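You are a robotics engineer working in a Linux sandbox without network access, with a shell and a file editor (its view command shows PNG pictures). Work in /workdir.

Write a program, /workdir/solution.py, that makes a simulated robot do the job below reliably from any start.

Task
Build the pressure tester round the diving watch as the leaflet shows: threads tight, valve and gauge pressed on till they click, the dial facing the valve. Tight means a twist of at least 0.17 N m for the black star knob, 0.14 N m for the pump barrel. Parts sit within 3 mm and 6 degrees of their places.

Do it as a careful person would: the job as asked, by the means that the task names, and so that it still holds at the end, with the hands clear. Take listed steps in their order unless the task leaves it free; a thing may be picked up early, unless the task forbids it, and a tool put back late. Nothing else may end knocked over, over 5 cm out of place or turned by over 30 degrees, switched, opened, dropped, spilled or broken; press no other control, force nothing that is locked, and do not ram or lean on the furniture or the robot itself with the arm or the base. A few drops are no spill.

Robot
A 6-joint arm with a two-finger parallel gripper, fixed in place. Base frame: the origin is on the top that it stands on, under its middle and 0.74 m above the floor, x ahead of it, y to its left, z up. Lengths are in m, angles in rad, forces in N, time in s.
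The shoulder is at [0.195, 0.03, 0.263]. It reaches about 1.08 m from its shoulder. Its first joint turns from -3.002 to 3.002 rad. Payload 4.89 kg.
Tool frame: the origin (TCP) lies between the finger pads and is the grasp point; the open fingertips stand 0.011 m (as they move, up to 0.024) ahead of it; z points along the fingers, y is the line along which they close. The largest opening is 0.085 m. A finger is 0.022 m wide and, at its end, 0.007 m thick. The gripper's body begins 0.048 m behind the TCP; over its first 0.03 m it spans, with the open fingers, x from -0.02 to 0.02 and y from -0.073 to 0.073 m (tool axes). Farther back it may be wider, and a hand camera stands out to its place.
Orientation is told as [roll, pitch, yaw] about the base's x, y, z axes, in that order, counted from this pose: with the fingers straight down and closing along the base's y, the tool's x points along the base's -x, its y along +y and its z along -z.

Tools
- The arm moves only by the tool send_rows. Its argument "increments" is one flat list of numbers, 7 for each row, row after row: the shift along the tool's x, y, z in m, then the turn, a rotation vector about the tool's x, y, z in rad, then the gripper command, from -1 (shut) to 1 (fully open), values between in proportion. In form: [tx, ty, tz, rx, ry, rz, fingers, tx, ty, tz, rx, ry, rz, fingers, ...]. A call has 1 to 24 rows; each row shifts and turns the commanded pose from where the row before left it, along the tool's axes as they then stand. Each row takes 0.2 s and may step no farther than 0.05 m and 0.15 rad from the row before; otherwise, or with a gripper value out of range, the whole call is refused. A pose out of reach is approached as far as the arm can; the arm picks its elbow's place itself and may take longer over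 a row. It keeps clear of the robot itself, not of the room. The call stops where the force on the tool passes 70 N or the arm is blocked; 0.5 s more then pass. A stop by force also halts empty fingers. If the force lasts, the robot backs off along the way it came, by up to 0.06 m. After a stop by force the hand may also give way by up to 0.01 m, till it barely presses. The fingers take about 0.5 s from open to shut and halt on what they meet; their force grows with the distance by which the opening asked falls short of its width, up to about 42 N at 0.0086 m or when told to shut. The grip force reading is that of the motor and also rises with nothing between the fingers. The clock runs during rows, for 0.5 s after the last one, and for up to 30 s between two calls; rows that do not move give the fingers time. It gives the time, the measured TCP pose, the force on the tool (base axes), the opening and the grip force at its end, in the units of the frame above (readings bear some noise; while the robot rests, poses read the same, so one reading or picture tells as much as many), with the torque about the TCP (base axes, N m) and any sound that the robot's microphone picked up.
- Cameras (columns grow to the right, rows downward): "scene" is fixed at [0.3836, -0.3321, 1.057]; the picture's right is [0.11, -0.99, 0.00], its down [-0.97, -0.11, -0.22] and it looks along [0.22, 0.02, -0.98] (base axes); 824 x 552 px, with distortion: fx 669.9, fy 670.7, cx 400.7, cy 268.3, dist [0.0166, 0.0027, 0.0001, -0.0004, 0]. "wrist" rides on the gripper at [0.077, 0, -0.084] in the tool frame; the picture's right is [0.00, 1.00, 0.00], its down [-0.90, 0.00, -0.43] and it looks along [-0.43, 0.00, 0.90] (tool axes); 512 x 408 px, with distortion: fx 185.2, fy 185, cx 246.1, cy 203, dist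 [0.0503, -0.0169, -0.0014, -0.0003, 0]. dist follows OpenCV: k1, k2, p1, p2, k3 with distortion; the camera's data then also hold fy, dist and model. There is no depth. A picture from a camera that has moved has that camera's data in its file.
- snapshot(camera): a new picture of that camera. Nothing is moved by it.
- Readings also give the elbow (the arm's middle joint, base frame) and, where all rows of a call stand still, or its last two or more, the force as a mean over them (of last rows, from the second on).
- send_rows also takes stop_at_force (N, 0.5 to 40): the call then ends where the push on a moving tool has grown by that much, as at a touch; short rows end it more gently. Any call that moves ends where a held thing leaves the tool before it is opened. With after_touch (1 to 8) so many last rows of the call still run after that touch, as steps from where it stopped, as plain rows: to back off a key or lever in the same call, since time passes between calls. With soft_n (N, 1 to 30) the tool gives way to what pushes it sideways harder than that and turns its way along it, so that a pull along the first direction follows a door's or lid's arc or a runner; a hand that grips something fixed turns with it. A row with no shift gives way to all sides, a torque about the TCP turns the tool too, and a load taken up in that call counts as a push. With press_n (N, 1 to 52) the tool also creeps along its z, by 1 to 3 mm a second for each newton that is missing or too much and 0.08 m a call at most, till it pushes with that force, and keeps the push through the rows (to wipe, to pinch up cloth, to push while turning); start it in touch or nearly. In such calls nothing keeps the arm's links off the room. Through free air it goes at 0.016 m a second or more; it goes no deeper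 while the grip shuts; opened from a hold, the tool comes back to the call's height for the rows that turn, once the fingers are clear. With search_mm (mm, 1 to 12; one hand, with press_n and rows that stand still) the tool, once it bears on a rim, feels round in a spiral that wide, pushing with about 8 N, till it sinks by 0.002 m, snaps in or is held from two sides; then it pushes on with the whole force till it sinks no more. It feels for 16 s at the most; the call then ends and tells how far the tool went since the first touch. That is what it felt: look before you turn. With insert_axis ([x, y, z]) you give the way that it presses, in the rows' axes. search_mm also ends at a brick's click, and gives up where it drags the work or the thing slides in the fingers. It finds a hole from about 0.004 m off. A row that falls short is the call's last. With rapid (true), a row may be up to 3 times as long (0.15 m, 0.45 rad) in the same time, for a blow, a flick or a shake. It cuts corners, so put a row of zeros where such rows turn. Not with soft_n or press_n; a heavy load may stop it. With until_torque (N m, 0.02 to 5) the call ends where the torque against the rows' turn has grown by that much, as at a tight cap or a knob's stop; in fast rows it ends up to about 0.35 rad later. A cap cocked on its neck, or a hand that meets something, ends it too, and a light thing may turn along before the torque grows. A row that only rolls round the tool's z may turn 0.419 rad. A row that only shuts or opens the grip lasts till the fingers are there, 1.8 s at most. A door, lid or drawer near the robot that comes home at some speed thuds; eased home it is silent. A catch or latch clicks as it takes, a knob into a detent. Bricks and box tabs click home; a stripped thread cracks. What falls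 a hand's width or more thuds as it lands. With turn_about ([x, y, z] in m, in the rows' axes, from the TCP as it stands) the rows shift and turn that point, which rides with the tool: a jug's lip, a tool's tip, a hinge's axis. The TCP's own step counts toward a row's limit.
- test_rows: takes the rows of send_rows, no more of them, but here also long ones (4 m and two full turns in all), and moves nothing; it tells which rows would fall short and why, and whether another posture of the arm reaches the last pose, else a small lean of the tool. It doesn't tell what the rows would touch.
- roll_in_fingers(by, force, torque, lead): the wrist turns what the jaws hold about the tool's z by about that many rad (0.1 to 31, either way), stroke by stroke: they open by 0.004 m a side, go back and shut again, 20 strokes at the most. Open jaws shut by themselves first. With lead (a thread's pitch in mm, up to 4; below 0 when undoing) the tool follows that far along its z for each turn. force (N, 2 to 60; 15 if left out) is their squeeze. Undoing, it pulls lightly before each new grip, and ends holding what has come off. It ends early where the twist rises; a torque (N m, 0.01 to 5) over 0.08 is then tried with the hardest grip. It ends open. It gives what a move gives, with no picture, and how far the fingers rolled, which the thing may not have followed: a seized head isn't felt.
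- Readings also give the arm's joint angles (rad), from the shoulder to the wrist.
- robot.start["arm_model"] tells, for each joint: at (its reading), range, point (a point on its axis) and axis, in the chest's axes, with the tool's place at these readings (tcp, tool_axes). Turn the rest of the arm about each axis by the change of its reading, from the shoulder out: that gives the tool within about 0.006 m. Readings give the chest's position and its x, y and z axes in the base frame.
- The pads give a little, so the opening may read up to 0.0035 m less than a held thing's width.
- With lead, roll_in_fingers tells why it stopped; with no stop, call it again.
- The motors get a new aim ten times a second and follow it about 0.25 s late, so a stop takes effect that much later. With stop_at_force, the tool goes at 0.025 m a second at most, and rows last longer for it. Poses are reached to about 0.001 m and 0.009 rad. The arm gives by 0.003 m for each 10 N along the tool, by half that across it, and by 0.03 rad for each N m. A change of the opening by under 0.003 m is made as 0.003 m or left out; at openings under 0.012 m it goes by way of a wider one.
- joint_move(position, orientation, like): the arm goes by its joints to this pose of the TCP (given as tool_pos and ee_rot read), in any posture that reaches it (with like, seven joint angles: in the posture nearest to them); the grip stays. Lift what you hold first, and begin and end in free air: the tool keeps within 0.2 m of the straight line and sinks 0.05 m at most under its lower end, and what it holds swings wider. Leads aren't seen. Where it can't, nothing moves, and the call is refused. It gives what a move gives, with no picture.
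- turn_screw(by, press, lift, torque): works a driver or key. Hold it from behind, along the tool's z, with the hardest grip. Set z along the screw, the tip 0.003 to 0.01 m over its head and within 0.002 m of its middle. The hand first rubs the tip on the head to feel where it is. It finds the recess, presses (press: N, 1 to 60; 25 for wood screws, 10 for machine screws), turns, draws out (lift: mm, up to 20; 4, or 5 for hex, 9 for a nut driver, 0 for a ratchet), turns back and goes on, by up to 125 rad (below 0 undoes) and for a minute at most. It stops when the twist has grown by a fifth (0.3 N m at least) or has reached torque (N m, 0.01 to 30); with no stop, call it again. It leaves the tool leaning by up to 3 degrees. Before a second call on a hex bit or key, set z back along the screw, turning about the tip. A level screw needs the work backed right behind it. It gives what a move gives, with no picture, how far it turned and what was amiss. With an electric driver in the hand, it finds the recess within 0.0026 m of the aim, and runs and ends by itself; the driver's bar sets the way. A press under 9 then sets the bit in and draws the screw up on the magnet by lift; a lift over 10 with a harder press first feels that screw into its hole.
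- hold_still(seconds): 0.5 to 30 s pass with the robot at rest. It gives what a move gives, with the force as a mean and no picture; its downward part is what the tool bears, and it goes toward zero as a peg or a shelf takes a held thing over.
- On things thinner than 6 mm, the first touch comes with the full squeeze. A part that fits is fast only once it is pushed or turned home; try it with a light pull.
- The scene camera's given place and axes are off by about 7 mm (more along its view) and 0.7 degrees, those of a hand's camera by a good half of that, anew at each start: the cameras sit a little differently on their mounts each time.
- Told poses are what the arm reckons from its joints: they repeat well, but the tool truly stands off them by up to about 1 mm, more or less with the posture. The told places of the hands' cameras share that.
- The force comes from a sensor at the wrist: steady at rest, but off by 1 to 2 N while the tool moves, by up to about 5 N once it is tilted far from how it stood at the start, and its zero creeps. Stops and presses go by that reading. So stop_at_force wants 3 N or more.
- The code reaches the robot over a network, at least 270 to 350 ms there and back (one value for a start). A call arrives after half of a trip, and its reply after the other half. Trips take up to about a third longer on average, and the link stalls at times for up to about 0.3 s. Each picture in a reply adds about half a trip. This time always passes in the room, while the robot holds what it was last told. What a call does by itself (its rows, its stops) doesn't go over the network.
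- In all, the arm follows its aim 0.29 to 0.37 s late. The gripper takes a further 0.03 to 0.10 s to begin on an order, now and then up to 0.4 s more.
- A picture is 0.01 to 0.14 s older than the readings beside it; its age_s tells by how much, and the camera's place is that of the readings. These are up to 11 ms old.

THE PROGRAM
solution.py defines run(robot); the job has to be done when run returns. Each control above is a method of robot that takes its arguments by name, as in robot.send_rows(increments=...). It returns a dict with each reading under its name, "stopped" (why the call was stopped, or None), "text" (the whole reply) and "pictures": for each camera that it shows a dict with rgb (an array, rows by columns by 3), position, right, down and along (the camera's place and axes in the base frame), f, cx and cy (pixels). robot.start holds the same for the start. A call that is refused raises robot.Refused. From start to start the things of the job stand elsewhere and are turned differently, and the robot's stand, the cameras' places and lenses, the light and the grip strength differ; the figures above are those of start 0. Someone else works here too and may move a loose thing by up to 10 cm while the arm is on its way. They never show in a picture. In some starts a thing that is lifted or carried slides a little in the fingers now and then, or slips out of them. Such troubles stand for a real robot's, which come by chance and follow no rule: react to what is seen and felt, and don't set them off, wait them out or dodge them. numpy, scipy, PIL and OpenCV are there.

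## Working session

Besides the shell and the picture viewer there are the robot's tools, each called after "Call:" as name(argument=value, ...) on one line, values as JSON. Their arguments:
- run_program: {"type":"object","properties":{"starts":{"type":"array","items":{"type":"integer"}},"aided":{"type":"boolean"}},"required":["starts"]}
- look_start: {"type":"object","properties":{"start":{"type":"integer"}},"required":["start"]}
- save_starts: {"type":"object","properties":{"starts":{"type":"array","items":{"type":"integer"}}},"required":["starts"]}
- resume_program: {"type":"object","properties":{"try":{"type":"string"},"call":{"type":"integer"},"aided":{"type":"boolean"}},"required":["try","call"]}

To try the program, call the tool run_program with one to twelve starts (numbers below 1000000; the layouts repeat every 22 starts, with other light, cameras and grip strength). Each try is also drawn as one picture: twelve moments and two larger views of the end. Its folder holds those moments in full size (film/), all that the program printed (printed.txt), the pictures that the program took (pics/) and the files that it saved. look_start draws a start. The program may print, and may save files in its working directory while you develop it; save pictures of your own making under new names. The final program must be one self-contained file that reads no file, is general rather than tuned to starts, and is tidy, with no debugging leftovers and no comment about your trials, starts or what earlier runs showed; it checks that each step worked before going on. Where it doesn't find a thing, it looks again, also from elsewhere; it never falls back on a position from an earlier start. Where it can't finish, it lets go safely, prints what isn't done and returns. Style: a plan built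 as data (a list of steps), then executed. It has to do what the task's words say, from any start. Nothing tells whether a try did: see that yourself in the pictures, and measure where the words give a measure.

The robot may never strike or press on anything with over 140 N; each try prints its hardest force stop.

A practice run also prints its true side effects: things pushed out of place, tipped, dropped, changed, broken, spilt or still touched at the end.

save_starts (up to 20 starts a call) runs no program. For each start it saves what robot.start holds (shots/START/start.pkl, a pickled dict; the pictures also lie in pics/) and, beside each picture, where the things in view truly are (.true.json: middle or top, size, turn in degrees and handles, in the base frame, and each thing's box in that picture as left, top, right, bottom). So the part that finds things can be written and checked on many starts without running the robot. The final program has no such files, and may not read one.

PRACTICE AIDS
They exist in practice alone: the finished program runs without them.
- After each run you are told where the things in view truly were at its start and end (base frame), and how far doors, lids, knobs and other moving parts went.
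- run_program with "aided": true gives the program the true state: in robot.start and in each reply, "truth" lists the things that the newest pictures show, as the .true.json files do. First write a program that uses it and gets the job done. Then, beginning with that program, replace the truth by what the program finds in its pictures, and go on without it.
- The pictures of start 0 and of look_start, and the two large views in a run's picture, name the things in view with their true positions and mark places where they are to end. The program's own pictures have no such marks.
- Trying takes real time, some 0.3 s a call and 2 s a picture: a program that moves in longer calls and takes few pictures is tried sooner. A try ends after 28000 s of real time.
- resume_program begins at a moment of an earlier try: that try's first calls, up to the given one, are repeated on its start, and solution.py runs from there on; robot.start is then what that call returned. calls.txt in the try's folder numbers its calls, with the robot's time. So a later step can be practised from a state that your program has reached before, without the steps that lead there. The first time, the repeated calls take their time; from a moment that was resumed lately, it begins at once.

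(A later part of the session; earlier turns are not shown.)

```bash
cd /workdir && cat src/45_search.py src/50_grips.py
```

```text
# ---------------------------------------------------------------- searching the pictures

class Volume:
    """A block of space in which each cell knows how well the pictures show it in each colour."""

    def __init__(self, views, origin, low, high, grain, masked=Solid()):
        self.views, self.grain = views, grain
        self.corner = origin @ shift(low)
        self.shape = tuple(np.ceil((np.array(high) - low) / grain).astype(int)[::-1] + 1)
        self.shades = [shade_index(view.image).astype(np.int32) for view in views]
        self.planes = [self.warps(view, masked) for view in views]
        self.known = {}

    def warps(self, view, masked):
        """For each level of cells: the map from cells to pixels, and how well the camera sees each cell."""
        to_camera = (inverse(view.pose) @ self.corner)[:3] * ([self.grain] * 3 + [1])
        to_pixels = np.array([[view.focal, 0, view.middle[0]], [0, view.focal, view.middle[1]], [0, 0, 1]]) @ to_camera
        depth = to_camera[2, 0] * np.arange(self.shape[2]) + to_camera[2, 1] * np.arange(self.shape[1])[:, None]
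        hidden = masked.cast(view.eye, view.rays(view.grid()))[1] != NOTHING
        depths, planes = np.where(ndimage.binary_dilation(hidden), 0, view.free_depths()), []
        for level in range(self.shape[0]):
            warp = np.stack([to_pixels[:, 0], to_pixels[:, 1], to_pixels[:, 2] * level + to_pixels[:, 3]], 1)
            free = self.warped(depths, np.diag([0.5, 0.5, 1]) @ warp)
            away = depth + warp[2, 2]
            planes.append((warp, np.where((away > 0.02) & (away < free), np.minimum(view.focal / away, 1500) ** 2 / 1e4, 0).astype(np.uint8)))
        return planes

    def warped(self, image, warp):
        return cv2.warpPerspective(image, warp, self.shape[:0:-1], flags=cv2.INTER_LINEAR | cv2.WARP_INVERSE_MAP)

    def places(self, colour):
        """The middles of the lowest level's cells that have a colour."""
        return apply(self.corner, np.argwhere(self.cells(colour)[:1] > 30)[:, ::-1] * self.grain)

    def cells(self, colour):
        if colour not in self.known:
            total, count = np.zeros((2,) + self.shape, np.float32)
            for shades, planes in zip(self.shades, self.planes):
                image = np.take(likeness_table()[:, colour], shades) / np.float32(100) - 1
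                for level, (warp, seen) in enumerate(planes):
                    total[level] += self.warped(image, warp) * seen
                    count[level] += seen
            self.known[colour] = np.round(100 * total / (count + 5)).astype(np.int8)
        return self.known[colour]


@lru_cache(None)
def patterns(kind):
    """For each way that a kind of thing may lie: its pose, and points on it and round it with colours and weights."""
    found, random = [], np.random.default_rng(0)
    for up in kind.ups:
        pose = swing(up, Z) @ shift(-kind.solid.middle)
        pose = shift(-Z * kind.solid.at(pose).bounds()[0][:, 2].min()) @ pose
        solid = kind.solid.at(pose)
        reach = np.abs(solid.bounds())[..., :2].max() + 2.5 * kind.grain
        grid = np.stack(np.meshgrid(*[np.linspace(-reach, reach, 48)] * 2, solid.middle[2:]), -1)[:, :, 0]
        points, colours = [], []
        for way in -tilts(Z, 25)[::-2]:
            depth, piece = solid.cast(grid - way, np.broadcast_to(way, grid.shape))
            hit = piece != NOTHING
            points.extend(grid[hit] + (depth[hit, None] - 1) * way)
            colours.extend(solid.colours[piece[hit]])
        gap, nearest = ndimage.distance_transform_edt(~hit, return_indices=True)
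        rim = np.abs(gap * 2 * reach / 47 - 1.6 * kind.grain) < 0.6 * kind.grain
        points, colours = np.array(points)[np.not_equal(colours, STEEL)], np.array(colours)[np.not_equal(colours, STEEL)]
        on, off = random.permutation(len(points))[:90], random.permutation(rim.sum())[:45]
        anchor = np.argmax([np.sum(colours[norm(points - point) < 1.5 * kind.grain] == colour) * np.mean(colours == colour)
                            for point, colour in zip(points[on], colours[on])])
        on[[0, anchor]] = on[[anchor, 0]]
        halo = (grid + Z * (1 - depth[tuple(nearest)])[..., None])[rim][off]
        weights = np.bincount(colours[on])[colours[on]] ** -0.35
        found.append((pose, np.vstack([points[on], halo]), np.append(colours[on], solid.colours[piece[tuple(nearest)]][rim][off]),
                      np.append(0.65 * weights / weights.sum(), np.full(len(off), -0.35 / len(off)))))
    return found


def matches(volume, kind, allowed, more_floors=()):
    """The rough poses in which a kind of thing suits the colours in a volume, and how well."""
    found, shape = [], np.array(volume.shape[::-1])
    for (pose, points, colours, weights), floor in itertools.product(patterns(kind), kind.floors + more_floors):
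        angles = round_about(1 if kind.folds != 1 and abs(pose[2, 2]) > 0.99 else kind.turns)
        pose, points = shift(Z * floor * MM) @ pose, points + Z * (floor * MM - volume.corner[2, 3])
        offsets = np.round(apply(turn(Z, angles), points) / volume.grain).astype(int)
        offsets[..., 2] = np.clip(offsets[..., 2], 0, shape[2] - 1)
        anchors = np.argwhere(volume.cells(colours[0])[offsets[0, 0, 2]] > 0)[:, ::-1]
        turned = np.repeat(np.arange(len(angles)), len(anchors))
        places = (anchors - offsets[:, :1, :2]).reshape(-1, 2)
        total = np.zeros(len(places))
        for number, (colour, weight) in enumerate(zip(colours, weights)):
            x, y = np.clip(places + offsets[turned, number, :2], 0, shape[:2] - 1).T
            total += volume.cells(colour)[offsets[0, number, 2], y, x] * (weight / 100)
            if number in (5, 15, 40):
                keep = total > (-0.25 if number < 40 else 0) * weights[:number + 1].sum()
                places, turned, total = places[keep], turned[keep], total[keep]
        best = np.argsort(-total)[:min(np.sum(total > 0), 3000)]
        table = volume.corner @ shift(-Z * volume.corner[2, 3])
        poses = table @ shift(np.pad(places[best] * volume.grain, ((0, 0), (0, 1)))) @ turn(Z, angles)[turned[best]] @ pose
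        keep = allowed(poses, floor) if allowed else slice(None)
        found.append((total[best][keep], poses[keep]))
    return [np.concatenate(column) for column in zip(*found)]


def likeliest(kind, totals, poses, count):
    """The best of the poses that differ from each other."""
    best = []
    while len(best) < count and len(totals):
        best.append(poses[totals.argmax()])
        keep = ~alike(kind, poses, best[-1])
        totals, poses = totals[keep], poses[keep]
    return best


def guesses(volume, kind, count, allowed=None):
    return likeliest(kind, *matches(volume, kind, allowed), count)


def centre(kind, poses):
    return spot(poses, kind.solid.middle)


def alike(kind, poses, pose, angle=35 * DEG):
    """Whether poses are much the same as a pose."""
    near = norm(centre(kind, poses) - centre(kind, pose)) < 8 * kind.solid.spacing
    near &= poses[..., :3, 2] @ pose[:3, 2] > np.cos(angle)
    return near & (poses[..., :3, 0] @ pose[:3, 0] > np.cos(angle)) if kind.folds == 1 else near


def best_views(views, point, count, radius=0.02):
    """The views that show the space round a point largest."""
    probes = point + radius * np.vstack([np.zeros(3), X, -X, Y, -Y])
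    merit = [view.sees(probes).mean() ** 2 * view.focal / norm(point - view.eye) for view in views]
    return [views[i] for i in np.argsort(merit)[::-1][:count] if merit[i] > 0]


def refine(views, kind, pose, others=Solid(), reaches=None):
    """A rough pose made exact, with its score."""
    known = spread_of((15, 15, 0.5), (0.1, 0.1, 8)) if kind.ups is UPRIGHT else LOOSE
    centred = kind.solid.centred
    reaches = reaches or (10, 7) * (kind is cylinder) + (5, 3, 2, 2)
    results = []
    for angle in (0, np.pi / kind.folds) if kind.folds > 1 else (0,):
        start = pose @ turn(Z, angle) @ shift(kind.solid.middle)
        fitted = fit(views, centred, start, reaches, known, others)
        results.append((score(views, centred, fitted, others) + kind.faintness, fitted @ shift(-kind.solid.middle)))
    return max(results, key=lambda result: result[0])
# ---------------------------------------------------------------- grips

APPROACH = 0.05
LEANS = np.arange(-172.5, 181, 7.5) * DEG
LEAST_GAP = 0.7 * MM


@dataclass(eq=False)
class Hold:
    """A place where the pads may pinch a part: the ends of the line between them and the width there, in mm.

    The fingers shut across the part's axis, at one of the azimuths, unless that is skewed about the part's y.
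    """
    start: tuple
    end: tuple
    width: float
    azimuths: tuple = tuple(range(0, 360, 15))
    most_slant: float = 90
    squeeze: float = 9
    cost: float = 0
    skew: float = 0


@dataclass(eq=False)
class Grip:
    """The tool's pose in a part's frame, and the turns about the part's axis that give the same grip."""
    hold: Hold
    pose: np.ndarray
    turns: np.ndarray
    lean: float
    cost: float

    @property
    def width(self):
        return self.hold.width * MM

    @property
    def is_square(self):
        """Whether the tool's axis is that of the part, so that a roll of the wrist screws it."""
        return abs(self.lean) < DEG and norm(self.pose[:2, 3]) < MM


def end_to_end(length):
    return Hold((0, -2, length / 2), (0, 2, length / 2), length, tuple(range(90, 450, 15)), most_slant=1, cost=1.5, skew=90)


def by_a_lug(angle):
    start, end = ((radius * np.cos(angle), radius * np.sin(angle), 4.5) for radius in (36, ROD_CIRCLE))
    return Hold(start, end, 20.2, (angle / DEG, angle / DEG + 180), cost=1)


# A part is built in by its first hold; the others serve to turn it over or to bring it out into the open.
HOLDS = {
    ring: [Hold((0, 26.3, 1.6), (0, 26.3, 3.4), 7.4, most_slant=46)],
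    stand: [Hold((0, 0, 33), (0, 0, 38.3), 36.2), Hold((0, 0, 13), (0, 0, 32), 12, cost=0.5), end_to_end(38.3)],
    watch: [Hold((0, 0, 3.5), (0, 0, 8), 40, (90, 270)), Hold((0, -1.6, 4), (0, -1.6, 9), 36.8, (0, 180), cost=1)],
    cylinder: [Hold((0, 0, 62), (0, 0, 80), 59.2, squeeze=5), Hold((0, 0, 25), (0, 0, 55), 59.2, squeeze=5, cost=0.5)],
    lip_seal: [Hold((0, 23.2, 6.5), (0, 23.2, 12), 13.3, most_slant=46), Hold((0, 0, 5.8), (0, 0, 12), 59.8, squeeze=10, cost=1)],
    lid: [Hold((0, 0, 9), (0, 0, 25), 24)] + [by_a_lug(angle) for angle in ROD_ANGLES],
    knob: [Hold((0, 0, 6), (0, 0, 16.2), 24.5, tuple(range(0, 360, 30))), end_to_end(16.2)],
    valve: [Hold((0, 0, 14), (0, 0, 24.5), 13.6), Hold((0, 0, 2), (0, 0, 12), 11.6, cost=1), end_to_end(24.5)],
    gauge: [Hold((0, -9, 43.9), (0, 9, 43.9), 49.8, (90, 270), cost=abs(skew) / 100, skew=skew) for skew in (0, 25, -25, 45, -45)]
    + [Hold((0, 0, 2), (0, 0, 16), 15.6, (90, 270), cost=1), Hold((0, 0, 38), (0, 0, 52), 18.5, (0, 180), cost=1)],
    barrel: [Hold((0, 0, 77.7), (0, 0, 92), 25.4), Hold((0, 0, 30), (0, 0, 62), 21.8, cost=0.1), Hold((0, 0, 1), (0, 0, 13), 23.4, cost=1)],
    plunger: [Hold((0, 0, 75.8), (0, 0, 87), 27.8), Hold((0, 0, 35), (0, 0, 58), 5.8, cost=1), Hold((0, 0, 1), (0, 0, 12), 15, cost=1.5)],
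}


@lru_cache(None)
def grips_of(kind):
    """All grips in which the pads cover enough of a hold."""
    found = []
    for hold in HOLDS[kind]:
        ends, tip = np.array([hold.start, hold.end]) * MM, fingertip(hold.width * MM)
        turns, length = turn(Z, np.array(hold.azimuths) * DEG), norm(ends[1] - ends[0])
        sides = shift(ends.mean(0)) @ turn(Y, hold.skew * DEG) @ turns
        line, wanted = apply(inverse(sides[0]), np.linspace(*ends, 12)), min(length, 0.014)
        leans = LEANS[np.abs(np.sin(LEANS)) <= np.sin(hold.most_slant * DEG) + 1e-6]
        for lean, side, depth in itertools.product(leans, (0, -3, 3, -6, 6), (-2, 0, 1.4, 2.5, 4.5, 7, 10, 14)):
            pose = turn(Y, lean) @ DOWN @ shift((side * MM, 0, depth * MM - tip))
            x, _, z = apply(inverse(pose), line).T
            inset = np.minimum(11 * MM - np.abs(x), tip - z)
            covered = np.mean(inset > 0) * length
            if covered > 0.6 * wanted and inset.max() > 2 * MM:
                cost = hold.cost + max(0, 1 - covered / wanted) + 0.03 * abs(side) + 0.6 * max(0, 1 - inset.max() / 0.008)
                if kind.folds == 1:
                    found += [Grip(hold, turned @ pose, np.eye(4)[None], lean, cost) for turned in sides]
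                else:
                    found.append(Grip(hold, sides[0] @ pose, turns, lean, cost))
    return found


def openings(grip):
    """Openings with which the fingers may come and go, the roomiest first."""
    return [min(grip.width + gap, WIDEST) for gap in (0.016, 0.007)]


def tilt_cost(poses):
    tilt = angle_between(poses[..., :3, 2], -Z)
    return np.where(tilt < 64 * DEG, 0.5 * tilt ** 2, np.inf)


def stance_cost(poses, world):
    """How awkward tool poses are for the arm, together with the ways to them; infinite where it cannot take them."""
    cost = tilt_cost(poses)
    for way in (poses, shift(Z * 0.08) @ poses, poses @ shift(-Z * APPROACH)):
        joints = joints_for(way)
        room = arm_room(joints, world)
        cramped = np.maximum(0, 0.45 - np.minimum(joints - JOINT_LOW, JOINT_HIGH - joints)).sum(1)
        cost = np.where(room > 0.008, cost + 10 * (0.03 - room) + cramped, np.inf)
    return cost


def gap_cost(grip, pose, way_in, world):
    """How tight it is for the hand to come to a pose along a direction and shut, and the best opening for that."""
    lowest = apply(pose, hand_points(grip.width, True))[:, 2].min()
    is_floor = (world.bounds()[1][:, 2] < lowest + 0.001) & world.boxes
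    under = room_for(hand_points(grip.width, True), pose, world[is_floor], 0.003)[0]
    beside = room_for(hand_points(grip.width, True), pose, world[~is_floor], 0.006)[0]
    if min(under, beside) < LEAST_GAP:
        return np.inf, None
    way = shift(-np.outer((0, 0.005, 0.012, 0.025, 0.04, 0.06), way_in)) @ pose
    gaps = [min(room_for(hand_points(opening, True), way, world[~is_floor], beside).min(), (opening - grip.width) / 1.5)
            for opening in openings(grip)]
    if max(gaps) < LEAST_GAP:
        return np.inf, None
    return 2 * MM / max(gaps) - 1 / 3 + 0.5 * MM / under - 1 / 6, openings(grip)[int(np.argmax(gaps))]


@dataclass
class Move:
    """How to take a part and where to put it down: the tool's pose on the part, and the openings at both ends."""
    grip: Grip
    on_part: np.ndarray
    opening: float
    goal: np.ndarray
    release: float
    cost: float


def plan_move(kind, pose, goals, world, grips, goal_costs=0):
    """The best way to take a part from its pose to one of the goals, or None."""
    options = [(grip, turned @ grip.pose) for grip in grips for turned in grip.turns]
    at_end = {grip: (tilt_cost(goals @ grip.pose) + goal_costs).min() for grip in grips}
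    poses = pose @ np.array([on_part for _, on_part in options])
    bounds = np.array([grip.cost + at_end[grip] for grip, _ in options])
    usable = np.flatnonzero(np.isfinite(bounds + tilt_cost(poses)))
    tips = np.array([(0.011, options[i][0].width / 2 + 0.004, fingertip(options[i][0].width)) for i in usable]).reshape(-1, 1, 3)
    corners = apply(poses[usable], tips * [(1, 1, 1), (1, -1, 1), (-1, 1, 1), (-1, -1, 1)])
    usable = usable[world.distance(corners, 0.003).min(1) > LEAST_GAP]
    bounds[usable] += stance_cost(poses[usable], world)

    @lru_cache(None)
    def best_end(grip):
        best, tools = (np.inf, None, None), goals @ grip.pose
        if room_for(hand_points(grip.width + 0.006, True), grip.pose, kind.solid, 0.01)[0] > 0.3 * MM:
            costs = stance_cost(tools, world) + goal_costs
            for i in np.argsort(costs)[:30]:
                if costs[i] + 0.03 < best[0]:
                    tight, opening = gap_cost(grip, tools[i], -Z, world)
                    best = min(best, (costs[i] + tight, tools[i], opening), key=lambda end: end[0])
        return best

    best, move, hopeless = np.inf, None, set()
    for tried, i in enumerate(usable[np.argsort(bounds[usable])]):
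        grip, on_part = options[i]
        if bounds[i] + 0.002 * tried * (move is not None) >= best or tried > 3000:
            break
        if grip in hopeless:
            continue
        cost, opening = gap_cost(grip, poses[i], poses[i, :3, 2], world)
        cost += bounds[i] - at_end[grip]
        if cost + at_end[grip] < best:
            end_cost, tool, release = best_end(grip)
            if cost + end_cost < best:
                best = cost + end_cost
                move = Move(grip, on_part, opening, tool @ inverse(on_part), release, best)
            elif tool is None:
                hopeless.add(grip)
    return move


def resting(kind, up):
    """The pose in which a part rests on the origin with a direction up. The ring may be let go a little higher."""
    pose = swing(np.array(up), Z) @ shift(-kind.solid.middle)
    return shift(Z * ((kind is ring) * 0.003 - kind.solid.at(pose).bounds()[0][:, 2].min())) @ pose


def tilted(kind, *degrees):
    """The poses in which a part rests on the origin with its axis tilted by those angles."""
    sides = (Y, -Y) if kind.folds == 1 else (X,)
    return [resting(kind, np.cos(angle * DEG) * Z + np.sin(angle * DEG) * side) for angle in degrees for side in sides[:1 + bool(angle)]]


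def plan_detour(kind, pose, spots, world, finish):
    """A move to a free spot, after which the part is nearer to its goal than now. finish plans the last move."""
    def to_spot(start, rests, onward):
        for rest, spot in itertools.product(rests, spots):
            goals = spot @ turn(Z, round_about(12)) @ rest
            move = plan_move(kind, start, goals, world, grips_of(kind))
            if move and onward:
                moves = [onward(goal) for goal in (goals[:1] if rest[2, 2] > 0.99 and kind.folds != 1 else goals)]
                move = plan_move(kind, start, goals, world, grips_of(kind), [later.cost if later else np.inf for later in moves])
            if move:
                return move
        return None

    def stand_up(start):
        return plan_move(kind, start, spots[0] @ turn(Z, round_about(12)) @ tilted(kind, 0)[0], world, grips_of(kind))

    if kind in (ring, watch, lip_seal, lid):
        return (to_spot(pose, tilted(kind, 0), finish) or to_spot(pose, tilted(kind, 30, 45, 60), None)
                or to_spot(pose, tilted(kind, 90, 180), None))
    lying = tilted(kind, 90, 70, 110)
    upright = tilted(kind, 0)
    return (to_spot(pose, lying[:2] + upright if kind is gauge else upright + lying[:1], finish)
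            or to_spot(pose, lying, stand_up) or to_spot(pose, lying + tilted(kind, 180), None))
```

```bash
cd /workdir && cat src/55_bench.py
```

```text
# ---------------------------------------------------------------- the bench and what lies on it
# The bench's frame stands at the middle of the leaflet's foot; its y points to the wall.

TABLE = block(MAT, (-2000, 2000), (-2000, 2000), (-50, 0))
LEAFLET_AND_PROP = union([LEAFLET, block(WHITE, (-211, 211), (0, 303), (-60, 0)).at(turn(X, 60 * DEG)),
                          block(WHITE, (-211, 211), (90, 200), (0, 150))])
SURROUNDINGS = union([block(WHITE, (-2000, 2000), (205, 300), (0, 1500)),
                      block(WHITE, (470, 2000), (-10, 205), (0, 270)), block(WHITE, (-2000, -540), (-10, 205), (0, 270)),
                      block(WHITE, (600, 2000), (-570, 0), (0, 120))])
UNSEEN_ROOM = union([tube(WHITE, 3000, 0, 190, bore=200), tube(WHITE, 3000, 0, 265, bore=250)])
UNSEEN_PARTS = tube(WHITE, 3000, 0, ABOVE_ALL / MM)
WORK_AREA = (-0.5, -0.53, 0.002), (0.44, 0.13, 0.115)
BOARD_AREAS = {seal_board: (-0.224, -0.18), pump_board: (0.224, -0.18), knob_board: (0, -0.115), gear_board: (0.464, -0.18)}
PARTS = (ring, stand, watch, cylinder, lip_seal, lid, knob, knob, knob, valve, gauge, barrel, plunger)

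GOOD, SURE = 0.45, 0.55
ON_THE_TABLE = spread_of((5, 5, 0.3), (0.05, 0.05, 2))
AS_RECKONED = spread_of(1, 0.3)
AS_SHIFTED = spread_of((5, 5, 1), (0.3, 0.3, 3))
AS_SEATED = spread_of(0.2, 0.15)


@dataclass(eq=False)
class Thing:
    """A thing on the bench, its pose None while unknown. Once it is built in, seat is its pose on the tester's base."""
    kind: Kind
    pose: np.ndarray = None
    seat: np.ndarray = None
    last_seen: np.ndarray = None
    missed_at: list = field(default_factory=list)

    @property
    def solid(self):
        return self.kind.solid.at(self.pose)

    @property
    def centre(self):
        return centre(self.kind, self.pose)

    def lose(self):
        self.last_seen, self.pose, self.seat = self.centre, None, None


def best_of(results):
    return max(results, key=lambda result: result[0], default=(-1, None))


def solids_of(things):
    return union(thing.solid for thing in things if thing.pose is not None)


class Bench:
    """Where everything is, and the looking that finds it out."""

    def __init__(self, robot, arm):
        self.robot, self.arm = robot, arm
        self.camera = Camera()
        self.base, self.gears = Thing(base), Solid()
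        self.boards = [Thing(kind) for kind in BOARD_AREAS]
        self.parts = [Thing(kind) for kind in PARTS]
        self.frame, self.room = None, Solid()
        self.held = None
        self.surveys = 0

    def solids(self, *without):
        return solids_of(thing for thing in [self.base] + self.boards + self.parts if thing not in without)

    def world(self, *without):
        return TABLE + self.room + self.gears + self.solids(*without)

    def built(self):
        return [thing for thing in self.parts if thing.seat is not None]

    def loose(self):
        return [thing for thing in self.parts if thing.seat is None and thing is not self.held]

    def tester(self):
        return union([BASE] + [thing.kind.solid.at(thing.seat) for thing in self.built()])

    def deck(self):
        """The middle of the chamber's top, as far as that is built."""
        tester = self.tester()
        wide = ~tester.boxes & (tester.sizes[:, 0] > 0.016) & (tester.poses[:, 2, 2] > 0.9)
        return spot(self.base.pose, Z * tester[wide].bounds()[1][:, 2].max())

    def place_base(self, pose):
        self.base.pose = shift(pose[:3, 3] * (1, 1, 0)) @ turn(Z, heading(pose))
        for thing in self.built():
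            thing.pose = self.base.pose @ thing.seat

    def build_in(self, thing, pose):
        thing.pose, thing.seat = pose, inverse(self.base.pose) @ pose

    def free_spots(self, thing, near):
        """Poses on bare mat or wood within easy reach, well away from each other, from all things and from the bench's edge."""
        grid = np.stack(np.meshgrid(np.arange(-0.4, 0.4, 0.01), np.arange(-0.45, -0.08, 0.01), [0]), -1).reshape(-1, 3)
        points, world = apply(self.frame, grid), ROBOT_PLATE + self.room + self.gears + self.solids(thing)
        is_slab = world.boxes & (world.bounds()[1][:, 2] < 0.011)
        on_wood = (world[is_slab].distance(points * (1, 1, 0) + Z * 0.004, 0.01) < 0).reshape(-1, 80)
        to_step_edge = 0.01 * (ndimage.distance_transform_edt(on_wood) + ndimage.distance_transform_edt(~on_wood)).ravel()
        points[:, 2] = 0.008 * on_wood.ravel()
        room = np.minimum(world[~is_slab].distance(points + Z * 0.004, 0.12), 1.5 * to_step_edge)
        costs = (0.1 / np.maximum(room, 1e-3) + 20 * (norm(points - SHOULDER * X) - 0.55) ** 2 + norm(points - near)
                 + 8 * np.maximum(0, -0.3 - grid[:, 1]))
        spots = []
        for _ in range(4):
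            spots.append(shift(points[np.argmin(costs)]))
            costs[norm(points - spots[-1][:3, 3]) < 0.08] = np.inf
        return spots

    def set_down(self, thing, pose):
        """A part's pose, with its lowest point drawn toward the ground if it is next to that."""
        points, world = apply(pose, thing.kind.solid.skin(3 * MM)), self.world(thing)
        gap = world[world.boxes].cast(points[points[:, 2].argmin()] + Z * 0.004, -Z[None])[0][0] - 0.004
        return shift(-Z * 0.75 * gap) @ pose if abs(gap) < 0.0035 and thing.kind is not ring else pose

    # ------------------------------------------------------------ taking pictures

    def snapshot(self):
        picture = self.robot.snapshot(camera="wrist")["pictures"]["wrist"]
        view = View(picture, self.camera, opening=self.arm.opening, held=self.arm.held)
        view.tool = view.told @ inverse(CAMERA_MOUNT)
        self.arm.agree_with(view.tool)
        return view

    def views_of(self, point, radius, subject=None, unseen=Solid()):
        """Yields close views of the space round a point, from ever new sides."""
        arm, world, others = self.arm, self.world() + unseen, self.solids(subject)
        arm.open_wide(world)
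        options = itertools.product(round_about(12), np.array([0, 20, -20, 40]) * DEG, (0.05, 0.08, 0.12, 0.17, 0.23))
        yaw, lean, away = np.array(list(options)).T
        poses = shift(point) @ turn(Z, yaw) @ turn(Y, lean) @ DOWN @ shift(np.outer(away + radius, (0.2, 0, -1)) - 0.025 * X)
        joints = joints_for(poses)
        usable = arm_room(joints, world) > 0.012
        usable[usable] = room_for(arm.points(), poses[usable], world, 0.03) > 0.018
        poses, joints, eyes = poses[usable], joints[usable], (poses[usable] @ CAMERA_MOUNT)[:, :3, 3]
        probes = point + 0.7 * radius * np.vstack([Z, X, -X, Y, -Y])
        depth = others[others.colours != GLASS].cast(eyes[:, None], probes - eyes[:, None])[0]
        costs = 8 * away[usable] + 0.5 * np.abs(lean[usable]) + 2 * np.mean(depth < 1 - radius / norm(eyes - point)[:, None], 1)
        for _ in range(min(len(costs), 12)):
            best = np.argmin(costs + 0.15 * norm((joints - arm.joints) * (3, 3, 3, 1, 1, 0.7)))
            costs[best] = np.inf
            try:
                travel(arm, poses[best], world)
            except NoWay:
                continue
            yield self.snapshot()
            costs += 3 * np.maximum(0, 1 - angle_between(eyes - point, eyes[best] - point) / (50 * DEG))

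    def look_at(self, point, count, radius, subject=None, unseen=Solid()):
        return list(itertools.islice(self.views_of(point, radius, subject, unseen), count))

    # ------------------------------------------------------------ the tester, the leaflet and the boards

    def spot_base(self):
        """The base's rough pose, from the fixed camera. If the arm hides it, the arm swings aside."""
        for swing_by in (0, 0.5, -1):
            if swing_by:
                raised = self.arm.pose @ shift(-Z * max(0, 0.36 - self.arm.pose[2, 3]))
                travel(self.arm, turn(Z, swing_by) @ raised, TABLE + UNSEEN_PARTS)
            view = View(self.robot.snapshot(camera="scene")["pictures"]["scene"], Camera())
            hidden = arm_shape(self.arm.joints)
            volume = Volume([view], np.eye(4), (-0.3, -1.2, 0.002), (1.3, 1, 0.04), base.grain, hidden)
            quality, pose = best_of(refine([view], base, pose, hidden) for pose in guesses(volume, base, 4))
            if quality > GOOD:
                return pose
        raise Trouble("the tester's base was not found")

    def find_base(self, reach):
        """Finds the base within reach of its supposed place, and corrects the hand camera's mount on it."""
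        point, height = self.base.centre, self.tester().bounds()[1][:, 2].max() / MM
        unseen = UNSEEN_PARTS + tube(WHITE, reach / MM + 100, 0, height).at(shift(point * (1, 1, 0)))
        views = self.look_at(spot(self.base.pose, Z * 0.06), 5, 0.05, self.base, unseen)
        volume = Volume(views, shift(point * (1, 1, 0)), (-0.3, -0.3, 0.002), (0.3, 0.3, 0.04), base.grain)
        poses = guesses(volume, base, 4) + [self.base.pose]
        quality, pose = best_of(refine(views, base, pose, reaches=(10, 8, 6, 4, 3)) for pose in poses)
        self.calibrate(views, pose)
        if score(views, self.tester(), self.base.pose) < GOOD:
            raise Trouble("the tester's base was not found")
        return views

    def calibrate(self, views, pose):
        for reaches in ((8, 6, 4, 3), (3, 2, 2)):
            pose = fit(views, self.tester(), pose, reaches, ON_THE_TABLE, camera=self.camera)
        self.place_base(pose)

    def find_leaflet(self, views):
        """Says whether the leaflet is found. It stands behind the base, on the side of the wooden boards, and faces it."""
        middle = self.base.pose[:3, 3]
        volume = Volume(views, shift(middle), (-0.7, -0.7, 0.006), (0.7, 0.7, 0.1), leaflet.grain)
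        wood = volume.places(WOOD) - middle
        behind = unit(wood[norm(wood) < 0.3].sum(0))

        def faces_base(poses, _):
            x, y, _ = spot(inverse(poses), middle).T
            return (np.abs(x) < 0.15) & (np.abs(y + 0.26) < 0.13) & (poses[:, :3, 1] @ behind > 0.1)

        poses = [pose @ shift(X * x) for pose in guesses(volume, leaflet, 2, faces_base) for x in (-0.05, 0, 0.05)]
        quality, pose = best_of(refine(views, leaflet, pose, reaches=(12, 8, 5, 3, 2)) for pose in poses)
        self.leaflet_quality = quality
        if quality > 0.4:
            self.frame, self.room = pose, (LEAFLET_AND_PROP + SURROUNDINGS).at(pose)
        return quality > 0.4

    def find_boards(self, views):
        volume = Volume(views, self.frame, (-0.58, -0.55, 0.008), (0.68, 0.09, 0.008), 0.008)
        for board in self.boards:
            def in_its_area(poses, _):
                local = inverse(self.frame) @ poses
                return (norm(local[:, :2, 3] - BOARD_AREAS[board.kind]) < 0.14) & (local[:, 0, 0] > 0.6)

            poses = guesses(volume, board.kind, 4, in_its_area)
            quality, pose = best_of(refine(views, board.kind, pose, reaches=(8, 5, 3, 2)) for pose in poses)
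            board.pose, board.quality = pose, quality
            if board.kind is gear_board:
                self.gears = GEARS.at(self.frame @ shift(BOARD_AREAS[gear_board] + (0,)) if pose is None else pose)

    def get_bearings(self):
        """Finds the base, the leaflet and with it the bench's frame, and then all the rest."""
        self.place_base(self.spot_base())
        self.room = UNSEEN_ROOM.at(self.base.pose)
        views = self.find_base(0.04)
        for _ in range(3):
            if self.find_leaflet(views):
                return self.survey(views)
            views += self.look_at(spot(self.base.pose, Z * 0.1), 4, 0.15)
        raise Trouble("the leaflet was not found")

    def sight(self, host, view):
        """Renews the tester's place from a picture, and returns the pose in which that shows one of its parts."""
        tester, around = self.tester(), self.solids(self.base, *self.built())
        poses = [fit([view], tester, self.base.pose, reaches, known, around)
                 for reaches, known in (((4, 3, 2, 2), AS_RECKONED), ((10, 7, 5, 3, 2, 2), AS_SHIFTED))]
        quality, pose = best_of((edge_score([view], tester, pose, around) + bonus, pose) for pose, bonus in zip(poses, (0, -0.05)))
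        self.sight_quality = quality
        if quality < 0.25:
            raise Moved("the tester is not where it was")
        self.place_base(pose)
        if host is self.base:
            return pose
        others = self.solids(host).at(pose @ inverse(self.base.pose))
        return fit([view], host.kind.solid, pose @ host.seat, (2, 2), AS_SEATED, others)

    # ------------------------------------------------------------ the loose parts

    def survey(self, views=()):
        """Looks over the whole bench, from other places each time, and finds the boards and the loose parts."""
        views, offset = list(views), 0.04 * np.sin(2 * self.surveys)
        self.surveys += 1
        columns = [[(x + offset, y + offset / 2, 0) for y in (-0.39, -0.22, -0.06)[::(-1) ** number]]
                   for number, x in enumerate(np.linspace(-0.35, 0.33, 5))]
        for point in apply(self.frame, np.concatenate(columns)):
            views += self.look_at(point, 1, 0.09, unseen=UNSEEN_PARTS)
        self.calibrate(views, self.base.pose)
        self.find_leaflet(views)
        self.find_boards(views)
        for thing in self.loose():
            thing.pose = None
        doubts = self.find_parts(views)
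        for thing in self.loose():
            for point in doubts.get(thing.kind, [])[:3]:
                if thing.pose is None:
                    closer = self.look_at(point, 2, 0.09, unseen=UNSEEN_PARTS)
                    quality, pose = self.search(closer + best_views(views, point, 2), thing, point, 0.025)
                    thing.pose = pose if quality > GOOD else None
        return views

    def is_vacant(self, kind, pose):
        taken = solids_of([self.base] + self.parts)
        return np.mean(taken.distance(apply(pose, kind.solid.skin(8 * MM)), 0.005) < 0.001) < 0.3

    def candidates(self, volume, kind, count, taken, wanted, decks=()):
        """Rough poses for a part whose centre lies where it is wanted: the likeliest of all, and of the upright ones."""
        def is_possible(poses, floor):
            centres = centre(kind, poses)
            on_plate = BASE[:1].at(self.base.pose).distance(centres * (1, 1, 0) + Z * 0.01, 0.01) < 0
            on_floor = norm((centres - self.deck())[:, :2]) < 0.06 if floor in decks else on_plate == (floor == PLATE_TOP)
            return wanted(centres) & on_floor & (taken.distance(centres, 0.01) > 0.001)

        totals, poses = matches(volume, kind, is_possible, decks)
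        is_upright = poses[:, 2, 2] > 0.9
        return likeliest(kind, totals, poses, count) + likeliest(kind, totals[is_upright], poses[is_upright], 2)

    def find_parts(self, views):
        """Finds loose parts, the plainest first. Returns the likeliest places of those that stay in doubt."""
        tried, doubts = {kind: [] for kind in PARTS}, {}
        for least, plate in ((0.65, 1), (SURE, 1), (SURE, 1), (0.5, 0)):
            masked = LEAFLET.at(self.frame) + self.gears + solids_of(self.parts) + self.base.solid[1 - plate:]
            volume, others, results = Volume(views, self.frame, *WORK_AREA, 4 * MM, masked), self.solids(), []
            for kind in dict.fromkeys(thing.kind for thing in self.loose() if thing.pose is None):
                barred = np.array([point for quality, point in tried[kind] if quality < 0.4]).reshape(-1, 3)
                missed = [point for thing in self.parts if thing.kind is kind for point in thing.missed_at]

                def is_new(centres):
                    return np.all(norm((centres[:, None] - barred)[..., :2]) > 0.006, 1)

                sort = kind if plate else kind.tumbled
                for pose in self.candidates(volume, sort, 4 * PARTS.count(kind), masked + self.base.solid, is_new):
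                    quality, exact = refine(best_views(views, centre(kind, pose), 4), kind, pose, others)
                    quality -= 0.1 * sum(norm(point - centre(kind, exact)) < 0.02 for point in missed)
                    tried[kind].append((quality, centre(kind, pose)))
                    results.append((quality, kind, exact))
            for quality, kind, pose in sorted(results, key=lambda result: -result[0]):
                thing = next((thing for thing in self.loose() if thing.kind is kind and thing.pose is None), None)
                if thing and quality > least and self.is_vacant(kind, pose):
                    thing.pose, thing.quality = pose, quality
        for kind, places in tried.items():
            for _, point in sorted(places, key=lambda place: -place[0]):
                known = doubts.setdefault(kind, []) + [thing.centre for thing in self.parts if thing.pose is not None]
                if all(norm((point - other)[:2]) > 0.02 for other in known):
                    doubts[kind].append(point)
        return doubts

    def search(self, views, thing, point, reach, is_tumbled=False):
        """The best score and pose for a part within reach of a point. It may lie on top of the chamber."""
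        kind, others, deck = thing.kind, self.solids(thing), self.deck()
        decks = (deck[2] / MM,) * bool(norm((point - deck)[:2]) < reach + 0.06)
        half, top = reach + kind.solid.centred.extent + 0.015, 2 * kind.solid.centred.extent + 0.025 + sum(decks) * MM
        volume = Volume(views, shift(point * (1, 1, 0)), (-half, -half, 0.001), (half, half, top), 0.75 * kind.grain)
        poses = self.candidates(volume, kind.tumbled if is_tumbled else kind, 12 if is_tumbled else 6, others,
                                lambda centres: norm((centres - point)[:, :2]) < reach, decks)
        poses += [thing.pose] * (thing.pose is not None)
        return best_of(refine(best_views(views, centre(kind, pose), 4), kind, pose, others) for pose in poses)

    def look_round(self, thing):
        """Looks for a part that has fallen or been moved, round the place where it was last seen."""
        point, thing.last_seen = thing.last_seen * (1, 1, 0), None
        views = self.look_at(point + Z * 0.02, 4, 0.1, thing, UNSEEN_PARTS)
        if norm((point - self.deck())[:2]) < 0.12:
            views += self.look_at(self.deck(), 2, 0.06, thing, UNSEEN_PARTS)
            self.calibrate(views, self.base.pose)
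        quality, pose = self.search(views, thing, point, 0.13, True)
        thing.quality = quality
        if quality > 0.5 and self.is_vacant(thing.kind, pose):
            thing.pose = pose

    def locate(self, thing):
        """Takes a close look at a loose part, and returns the views. If it is gone, it is looked for near and far."""
        for attempt in range(4):
            if thing.pose is None and thing.last_seen is not None:
                self.look_round(thing)
            if thing.pose is None:
                self.survey()
            if thing.pose is not None:
                point, views = thing.centre, []
                for view in self.views_of(point, thing.kind.solid.centred.extent / 2, thing):
                    views.append(view)
                    if len(views) == 3 or len(views) == 1 and self.search(views, thing, point, 0.03)[0] < 0.3:
                        break
                quality, pose = self.search(views, thing, point, 0.03)
                if quality < SURE and len(views) == 3:
                    quality, pose = best_of([(quality, pose), self.search(views, thing, point, 0.03, True)])
                thing.quality = quality
                if quality > GOOD:
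                    thing.pose = self.set_down(thing, pose)
                    return views
                thing.missed_at.append(point)
                thing.pose, thing.last_seen = None, None if attempt else point
        raise Trouble(f"the {thing.kind.name} was not found")
```

```bash
cd /workdir && cat src/60_handling.py src/65_screwing.py
```

```text
# ---------------------------------------------------------------- taking, carrying and putting down

AS_GRIPPED = spread_of(0.1, 0.15)
TOUCH = 5
HELD_SQUARE = (knob, valve, barrel)


def sliding(way, sight):
    """What is known of a part's place between the pads, if it may have slid along a way that the camera can tell."""
    slide = np.append(5 * MM * (1 - (unit(way) @ unit(sight)) ** 2) * unit(way), np.zeros(3))
    return np.linalg.inv(np.linalg.inv(spread_of(0.35, (2, 6, 2))) + np.outer(slide, slide))


class Hand:
    """Handles the parts, and knows how the held one sits in the fingers."""

    def __init__(self, arm, bench):
        self.arm, self.bench = arm, bench
        self.move = self.gripped = self.in_hand = None

    def tool_for(self, pose):
        return pose @ inverse(self.in_hand)

    def fetch(self, thing, views, goals):
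        """Takes a part so that it can go to one of the goals. If need be, it is first put down another way up."""
        bench, kind = self.bench, thing.kind
        grips = [grip for grip in grips_of(kind) if grip.hold is HOLDS[kind][0] and (grip.is_square or kind not in HELD_SQUARE)]

        def finish(pose):
            return plan_move(kind, pose, bench.base.pose @ goals, world, grips)

        for _ in range(5):
            world = bench.world(thing)
            move = finish(thing.pose)
            if move:
                return self.take(thing, move, views)
            move = plan_detour(kind, thing.pose, bench.free_spots(thing, thing.centre), world, finish)
            if not move:
                break
            self.take(thing, move, views)
            self.put_down(move.goal)
            views = bench.locate(thing)
        thing.missed_at.append(thing.centre)
        thing.lose()
        raise Trouble(f"no grip on the {kind.name} was found")

    def take(self, thing, move, views):
        arm, bench, kind = self.arm, self.bench, thing.kind
        arm.grip(move.opening)
        travel(arm, thing.pose @ move.on_part @ shift(-Z * APPROACH), bench.world())
        view, others = bench.snapshot(), bench.solids(thing)
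        self.last_look = score([view], kind.solid, thing.pose, others)
        if self.last_look < 0.6 * GOOD:
            raise Trouble(f"the {kind.name} has been moved")
        pose = bench.set_down(thing, refine(views + [view], kind, thing.pose, others, (2, 2))[1])
        thing.pose = pose if kind.folds == 1 else shift(centre(kind, pose) - thing.centre) @ thing.pose
        self.reach_for(thing.pose @ move.on_part, move, bench.world(thing))
        arm.grip(move.grip.width - move.grip.hold.squeeze * MM)
        if not -0.006 < arm.opening - move.grip.width < 0.003 or arm.grip_force < 3:
            arm.grip(move.opening)
            self.back_off(-arm.pose[:3, 2])
            raise Trouble(f"the fingers did not shut on the {kind.name} as they should")
        self.move, self.gripped = move, inverse(move.on_part)
        self.in_hand, start = self.gripped, arm.pose
        bench.held, thing.pose = thing, None
        arm.carry(kind.solid, self.gripped)
        if arm.line(shift(Z * 0.012) @ start, 0.004, stop_at_force=8):
            arm.line(start)
            self.let_go()
            raise Trouble(f"the {kind.name} is stuck")
        arm.line(shift(Z * 0.05) @ start, 0.01)
        arm.tare()
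        self.look(np.cross(arm.pose[:3, 1], Z))

    def reach_for(self, grasp, move, world):
        """Brings the open fingers round a part. Where they end next to the ground, they feel for it."""
        arm = self.arm
        arm.line(grasp @ shift(-Z * 0.02))
        arm.settle(grasp @ shift(-Z * 0.02))
        if arm.line(grasp @ shift(-Z * 0.003), stop_at_force=TOUCH):
            arm.line(grasp @ shift(-Z * APPROACH))
            raise Trouble("the fingers met something on their way to a part")
        advance = fingertip(move.grip.width) - fingertip(move.opening)
        is_low = room_for(hand_points(move.grip.width, True), shift(-Z * 0.0015) @ grasp, world, 0.003)[0] < 0
        if arm.line(grasp @ shift(Z * is_low * (advance + 0.003)), MM, stop_at_force=3):
            arm.line(arm.pose @ shift(-Z * (advance + 0.0005)))
        elif is_low:
            arm.line(grasp)

    def look(self, way=Z):
        """A picture, from which the held part's place in the fingers is renewed. If it slides, that is along the way."""
        solid, hold = self.bench.held.kind.solid, self.move.grip.hold
        self.arm.carry()
        view = self.bench.snapshot()
        pinch = shift(spot(inverse(self.move.grip.pose), np.add(hold.start, hold.end) * MM / 2))
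        held, start = solid.at(inverse(pinch) @ self.gripped), view.tool @ pinch
        slid = sliding(way @ start[:3, :3] * (1, 0, 1), spot(inverse(start), view.eye))
        poses = [fit([view], held, start, (2, 2), AS_GRIPPED), fit([view], held, start, (6, 4, 3, 2, 2), slid)]
        self.quality = scores = [score([view], held, pose) for pose in poses]
        has_slid = scores[1] > max(scores[0] + 0.05, 0.3)
        self.in_hand = inverse(view.tool) @ poses[int(has_slid)] @ inverse(pinch) @ self.gripped
        if has_slid:
            self.gripped = self.in_hand
        self.arm.carry(solid, self.in_hand)
        view.held = self.arm.held
        return view

    def put_down(self, goal):
        arm = self.arm
        travel(arm, shift(Z * 0.03) @ self.tool_for(goal), self.bench.world())
        self.look()
        tool = self.tool_for(goal)
        arm.line(shift(Z * 0.004) @ tool)
        arm.settle(shift(Z * 0.004) @ tool)
        arm.tare()
        arm.line(shift(-Z * 0.005) @ tool, MM, stop_at_force=3)
        self.let_go()

    def put_aside(self):
        """Puts the held part down on the mat, the way up that it is held."""
        bench, arm, thing = self.bench, self.arm, self.bench.held
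        self.back_off()
        rest = resting(thing.kind, (arm.pose @ self.in_hand)[2, :3])
        goals = np.concatenate([spot @ turn(Z, round_about(24)) @ rest for spot in bench.free_spots(thing, arm.pose[:3, 3])])
        self.put_down(goals[np.argmin(stance_cost(self.tool_for(goals), bench.world()))])

    def bring(self, host, seat, entry):
        """Carries the part to just above where it meets a host, and returns the tool's pose for its seat there."""
        arm, bench = self.arm, self.bench
        heights = np.arange(entry + 0.01, 0.25, 0.01)
        above = shift(np.outer(heights, Z)) @ self.tool_for(host.pose @ seat)
        tight = room_for(arm.points(), above, bench.world(), ROOMY) < ROOMY
        if norm((arm.pose - above[0])[:2, 3]) > 0.005 or norm(to_step(inverse(arm.pose) @ above[0])[3:]) > 5 * DEG:
            travel(arm, above[np.flatnonzero(tight).max(initial=-1) + 1], bench.world())
        for height in (entry + 0.004, entry + 0.002):
            pose = bench.sight(host, self.look()) @ seat
            tool = self.tool_for(pose)
            arm.line(shift(Z * (arm.pose[2, 3] - tool[2, 3])) @ tool)
            if arm.line(shift(Z * height) @ tool, stop_at_force=2 * TOUCH):
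                raise Trouble(f"the {bench.held.kind.name} met something on its way down")
        arm.settle(shift(Z * height) @ tool)
        arm.tare()
        return tool

    def forget(self):
        """Counts the held part as let go where it is now, and returns it."""
        thing, self.bench.held = self.bench.held, None
        thing.pose = self.arm.pose @ self.in_hand
        self.arm.carry()
        return thing

    def let_go(self):
        arm = self.arm
        if norm(arm.load) > 3:
            arm.line(arm.pose)
        self.forget()
        arm.grip(self.move.release, arm.steps_to(shift(Z * 0.008) @ arm.pose, 0.004))
        self.back_off()

    def back_off(self, way_out=Z):
        """Draws the hand out into free air. Fingers that pinch something which they are not to carry open first."""
        arm = self.arm
        if not self.bench.held and arm.opening > arm.asked + 0.002:
            arm.grip(arm.opening + 0.007)
        poses = shift(np.outer(np.arange(0.02, 0.17, 0.01), way_out)) @ arm.pose
        arm.line(poses[np.argmax(room_for(arm.points(), poses, self.bench.world(), ROOMY))], 0.015)

    def poise(self, poses, opening, *without):
        """Brings the empty hand straight down to just above the roomiest of some poses, and returns that one."""
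        arm, world = self.arm, self.bench.world()
        gaps = room_for(hand_points(opening, True), shift(Z * 0.004) @ poses, self.bench.world(*without), 0.006)
        costs = stance_cost(poses, world) + 2 * MM / np.maximum(gaps, 1e-5)
        if costs.min() > 20:
            raise NoWay("no room for the hand")
        pose = poses[np.argmin(costs)]
        arm.grip(opening)
        ways = shift(np.outer(np.arange(0.02, 0.16, 0.01), Z)) @ pose
        travel(arm, ways[np.argmax(room_for(hand_points(opening), ways, world, ROOMY))], world)
        arm.line(shift(Z * 0.02) @ pose)
        arm.settle(shift(Z * 0.02) @ pose)
        arm.tare()
        return pose
# ---------------------------------------------------------------- screwing

PLAY = 0.007
SPINS = turn(Z, round_about(24))
SNUG = 0.1


@dataclass
class Thread:
    """A thread's pitch, and the turns per row with which its seat is approached and then tried."""
    pitch: float
    pace: float
    nudge: float


THREADS = {knob: Thread(1 * MM, 0.12, 0.12), barrel: Thread(1.5 * MM, 0.04, 0.03)}


def screw_grip(kind):
    """The tool's pose on a part that it screws: along its axis, with the pads all over the hold."""
    hold = HOLDS[kind][0]
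    return shift(Z * (hold.start[2] + 1) * MM) @ DOWN @ shift(-Z * fingertip(hold.width * MM))


class Screwing:
    """Turns a part on its thread, stroke by stroke. The hand stands round the part, along its axis."""

    def __init__(self, hand, thing, seat):
        self.arm, self.bench, self.hand, self.thing, self.seat = hand.arm, hand.bench, hand, thing, seat
        self.width, self.thread = HOLDS[thing.kind][0].width * MM, THREADS[thing.kind]
        self.lead = self.thread.pitch / (2 * np.pi)
        self.rest_twist = self.arm.twist

    @property
    def height(self):
        """How far the part is over its seat, as reckoned from the turns."""
        return (self.thing.seat - self.seat)[2, 3]

    def sweep(self):
        """How far the wrist may roll back and forth from here."""
        arm, world, angles = self.arm, self.bench.world(self.thing), np.arange(-60, 61) * 0.1
        poses = self.squared() @ turn(Z, angles)
        free = (np.abs(arm.joints[5] + angles) < 2.95) & (arm_room(joints_for(poses), world) > 0.008)
        free[free] = room_for(hand_points(self.width + PLAY, True), poses[free], world, 0.005) > 0.0015
        free[60] = True
        return angles[np.flatnonzero(~free[:60]).max(initial=-1) + 1], angles[59 + np.append(np.flatnonzero(~free[60:]), 61)[0]]

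    def squared(self):
        """The pose next to the tool's own that lies on the part's axis."""
        pose = self.thing.pose @ screw_grip(self.thing.kind)
        return pose @ turn(Z, heading(inverse(pose) @ self.arm.pose))

    def run(self, steps, **options):
        """Runs rows that turn the part, and says whether the twist stopped them."""
        before = self.arm.joints[5]
        stopped = self.arm.send(steps, **options)
        sunk = np.clip((self.arm.joints[5] - before) * self.lead, 0, max(self.height, 0))
        self.bench.build_in(self.thing, shift(-Z * sunk) @ self.thing.pose)
        return stopped

    def start(self):
        """The first stroke, with the grip in which the part came, and about its axis whatever the tool's."""
        axis = inverse(self.arm.pose) @ self.thing.pose
        step = to_step(axis @ turn(Z, -0.14) @ inverse(axis))
        self.run(np.tile(step, (max(1, int(self.sweep()[1] / 0.14)), 1)), until_torque=1.5 * SNUG)

    def come_round(self):
        """Brings the open fingers down round the part."""
        self.hand.poise(self.thing.pose @ SPINS @ screw_grip(self.thing.kind), self.width + PLAY, self.thing)
        self.bench.sight(self.bench.base, self.bench.snapshot())
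        if self.arm.line(self.squared(), stop_at_force=TOUCH):
            raise Trouble(f"the fingers met something on their way to the {self.thing.kind.name}")

    def take_grip(self, wanted):
        """Rolls back with open fingers and shuts them. Returns the angle by which the wrist may then turn."""
        arm = self.arm
        arm.grip(self.width + PLAY, arm.steps_to(self.squared(), SLOW))
        back, forth = self.sweep()
        angle = min(wanted, forth - back)
        arm.send(rolls(min(0, forth - angle), 0.4))
        arm.settle(self.squared(), 1.2 * MM)
        self.rest_twist = arm.twist
        arm.grip(self.width - 0.009, [(0, 0, 0.0006, 0, 0, 0)])
        if abs(arm.opening - self.width) > 0.004:
            self.thing.seat = None
            raise Trouble(f"the {self.thing.kind.name} is not on its thread")
        return angle

    def run_down(self, short):
        """Screws the part down till it is that much short of its seat, or till it bears."""
        stops = 0
        for _ in range(30):
            if self.height < short + self.lead or stops == 2:
                return
            stops += self.run(rolls(self.take_grip((self.height - short) / self.lead), 0.4), until_torque=SNUG)
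        raise Trouble(f"the {self.thing.kind.name} does not go down its thread")

    def tighten(self, torque):
        """Turns the part on, by nudges once it bears, till the twist at rest has twice reached the torque."""
        pace, nudge, twists = self.thread.pace, self.thread.nudge, []
        for _ in range(12):
            room = self.take_grip(5)
            while room > nudge:
                is_free = len(twists) > 1 and max(twists[-5:]) < SNUG / 2
                angle = min(room, 23 * pace) if is_free else nudge
                if self.run(rolls(angle, pace), **({"until_torque": SNUG} if is_free else {})):
                    twists.append(SNUG)
                else:
                    twists.append(self.arm.twist - self.rest_twist)
                room -= angle
                if np.sum(np.array(twists) >= torque) >= 2:
                    return
        raise Trouble(f"the {self.thing.kind.name} does not get tight")

    def leave(self):
        """Opens the fingers, notes where the turning has left the tester, and draws the hand away."""
        self.arm.grip(self.width + PLAY)
        self.bench.sight(self.bench.base, self.bench.snapshot())
        self.hand.back_off()


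def rolls(angle, pace):
    count = max(1, int(np.ceil(abs(angle) / pace - 1e-6)))
    return np.tile([0, 0, 0, 0, 0, angle / count], (count, 1))
```

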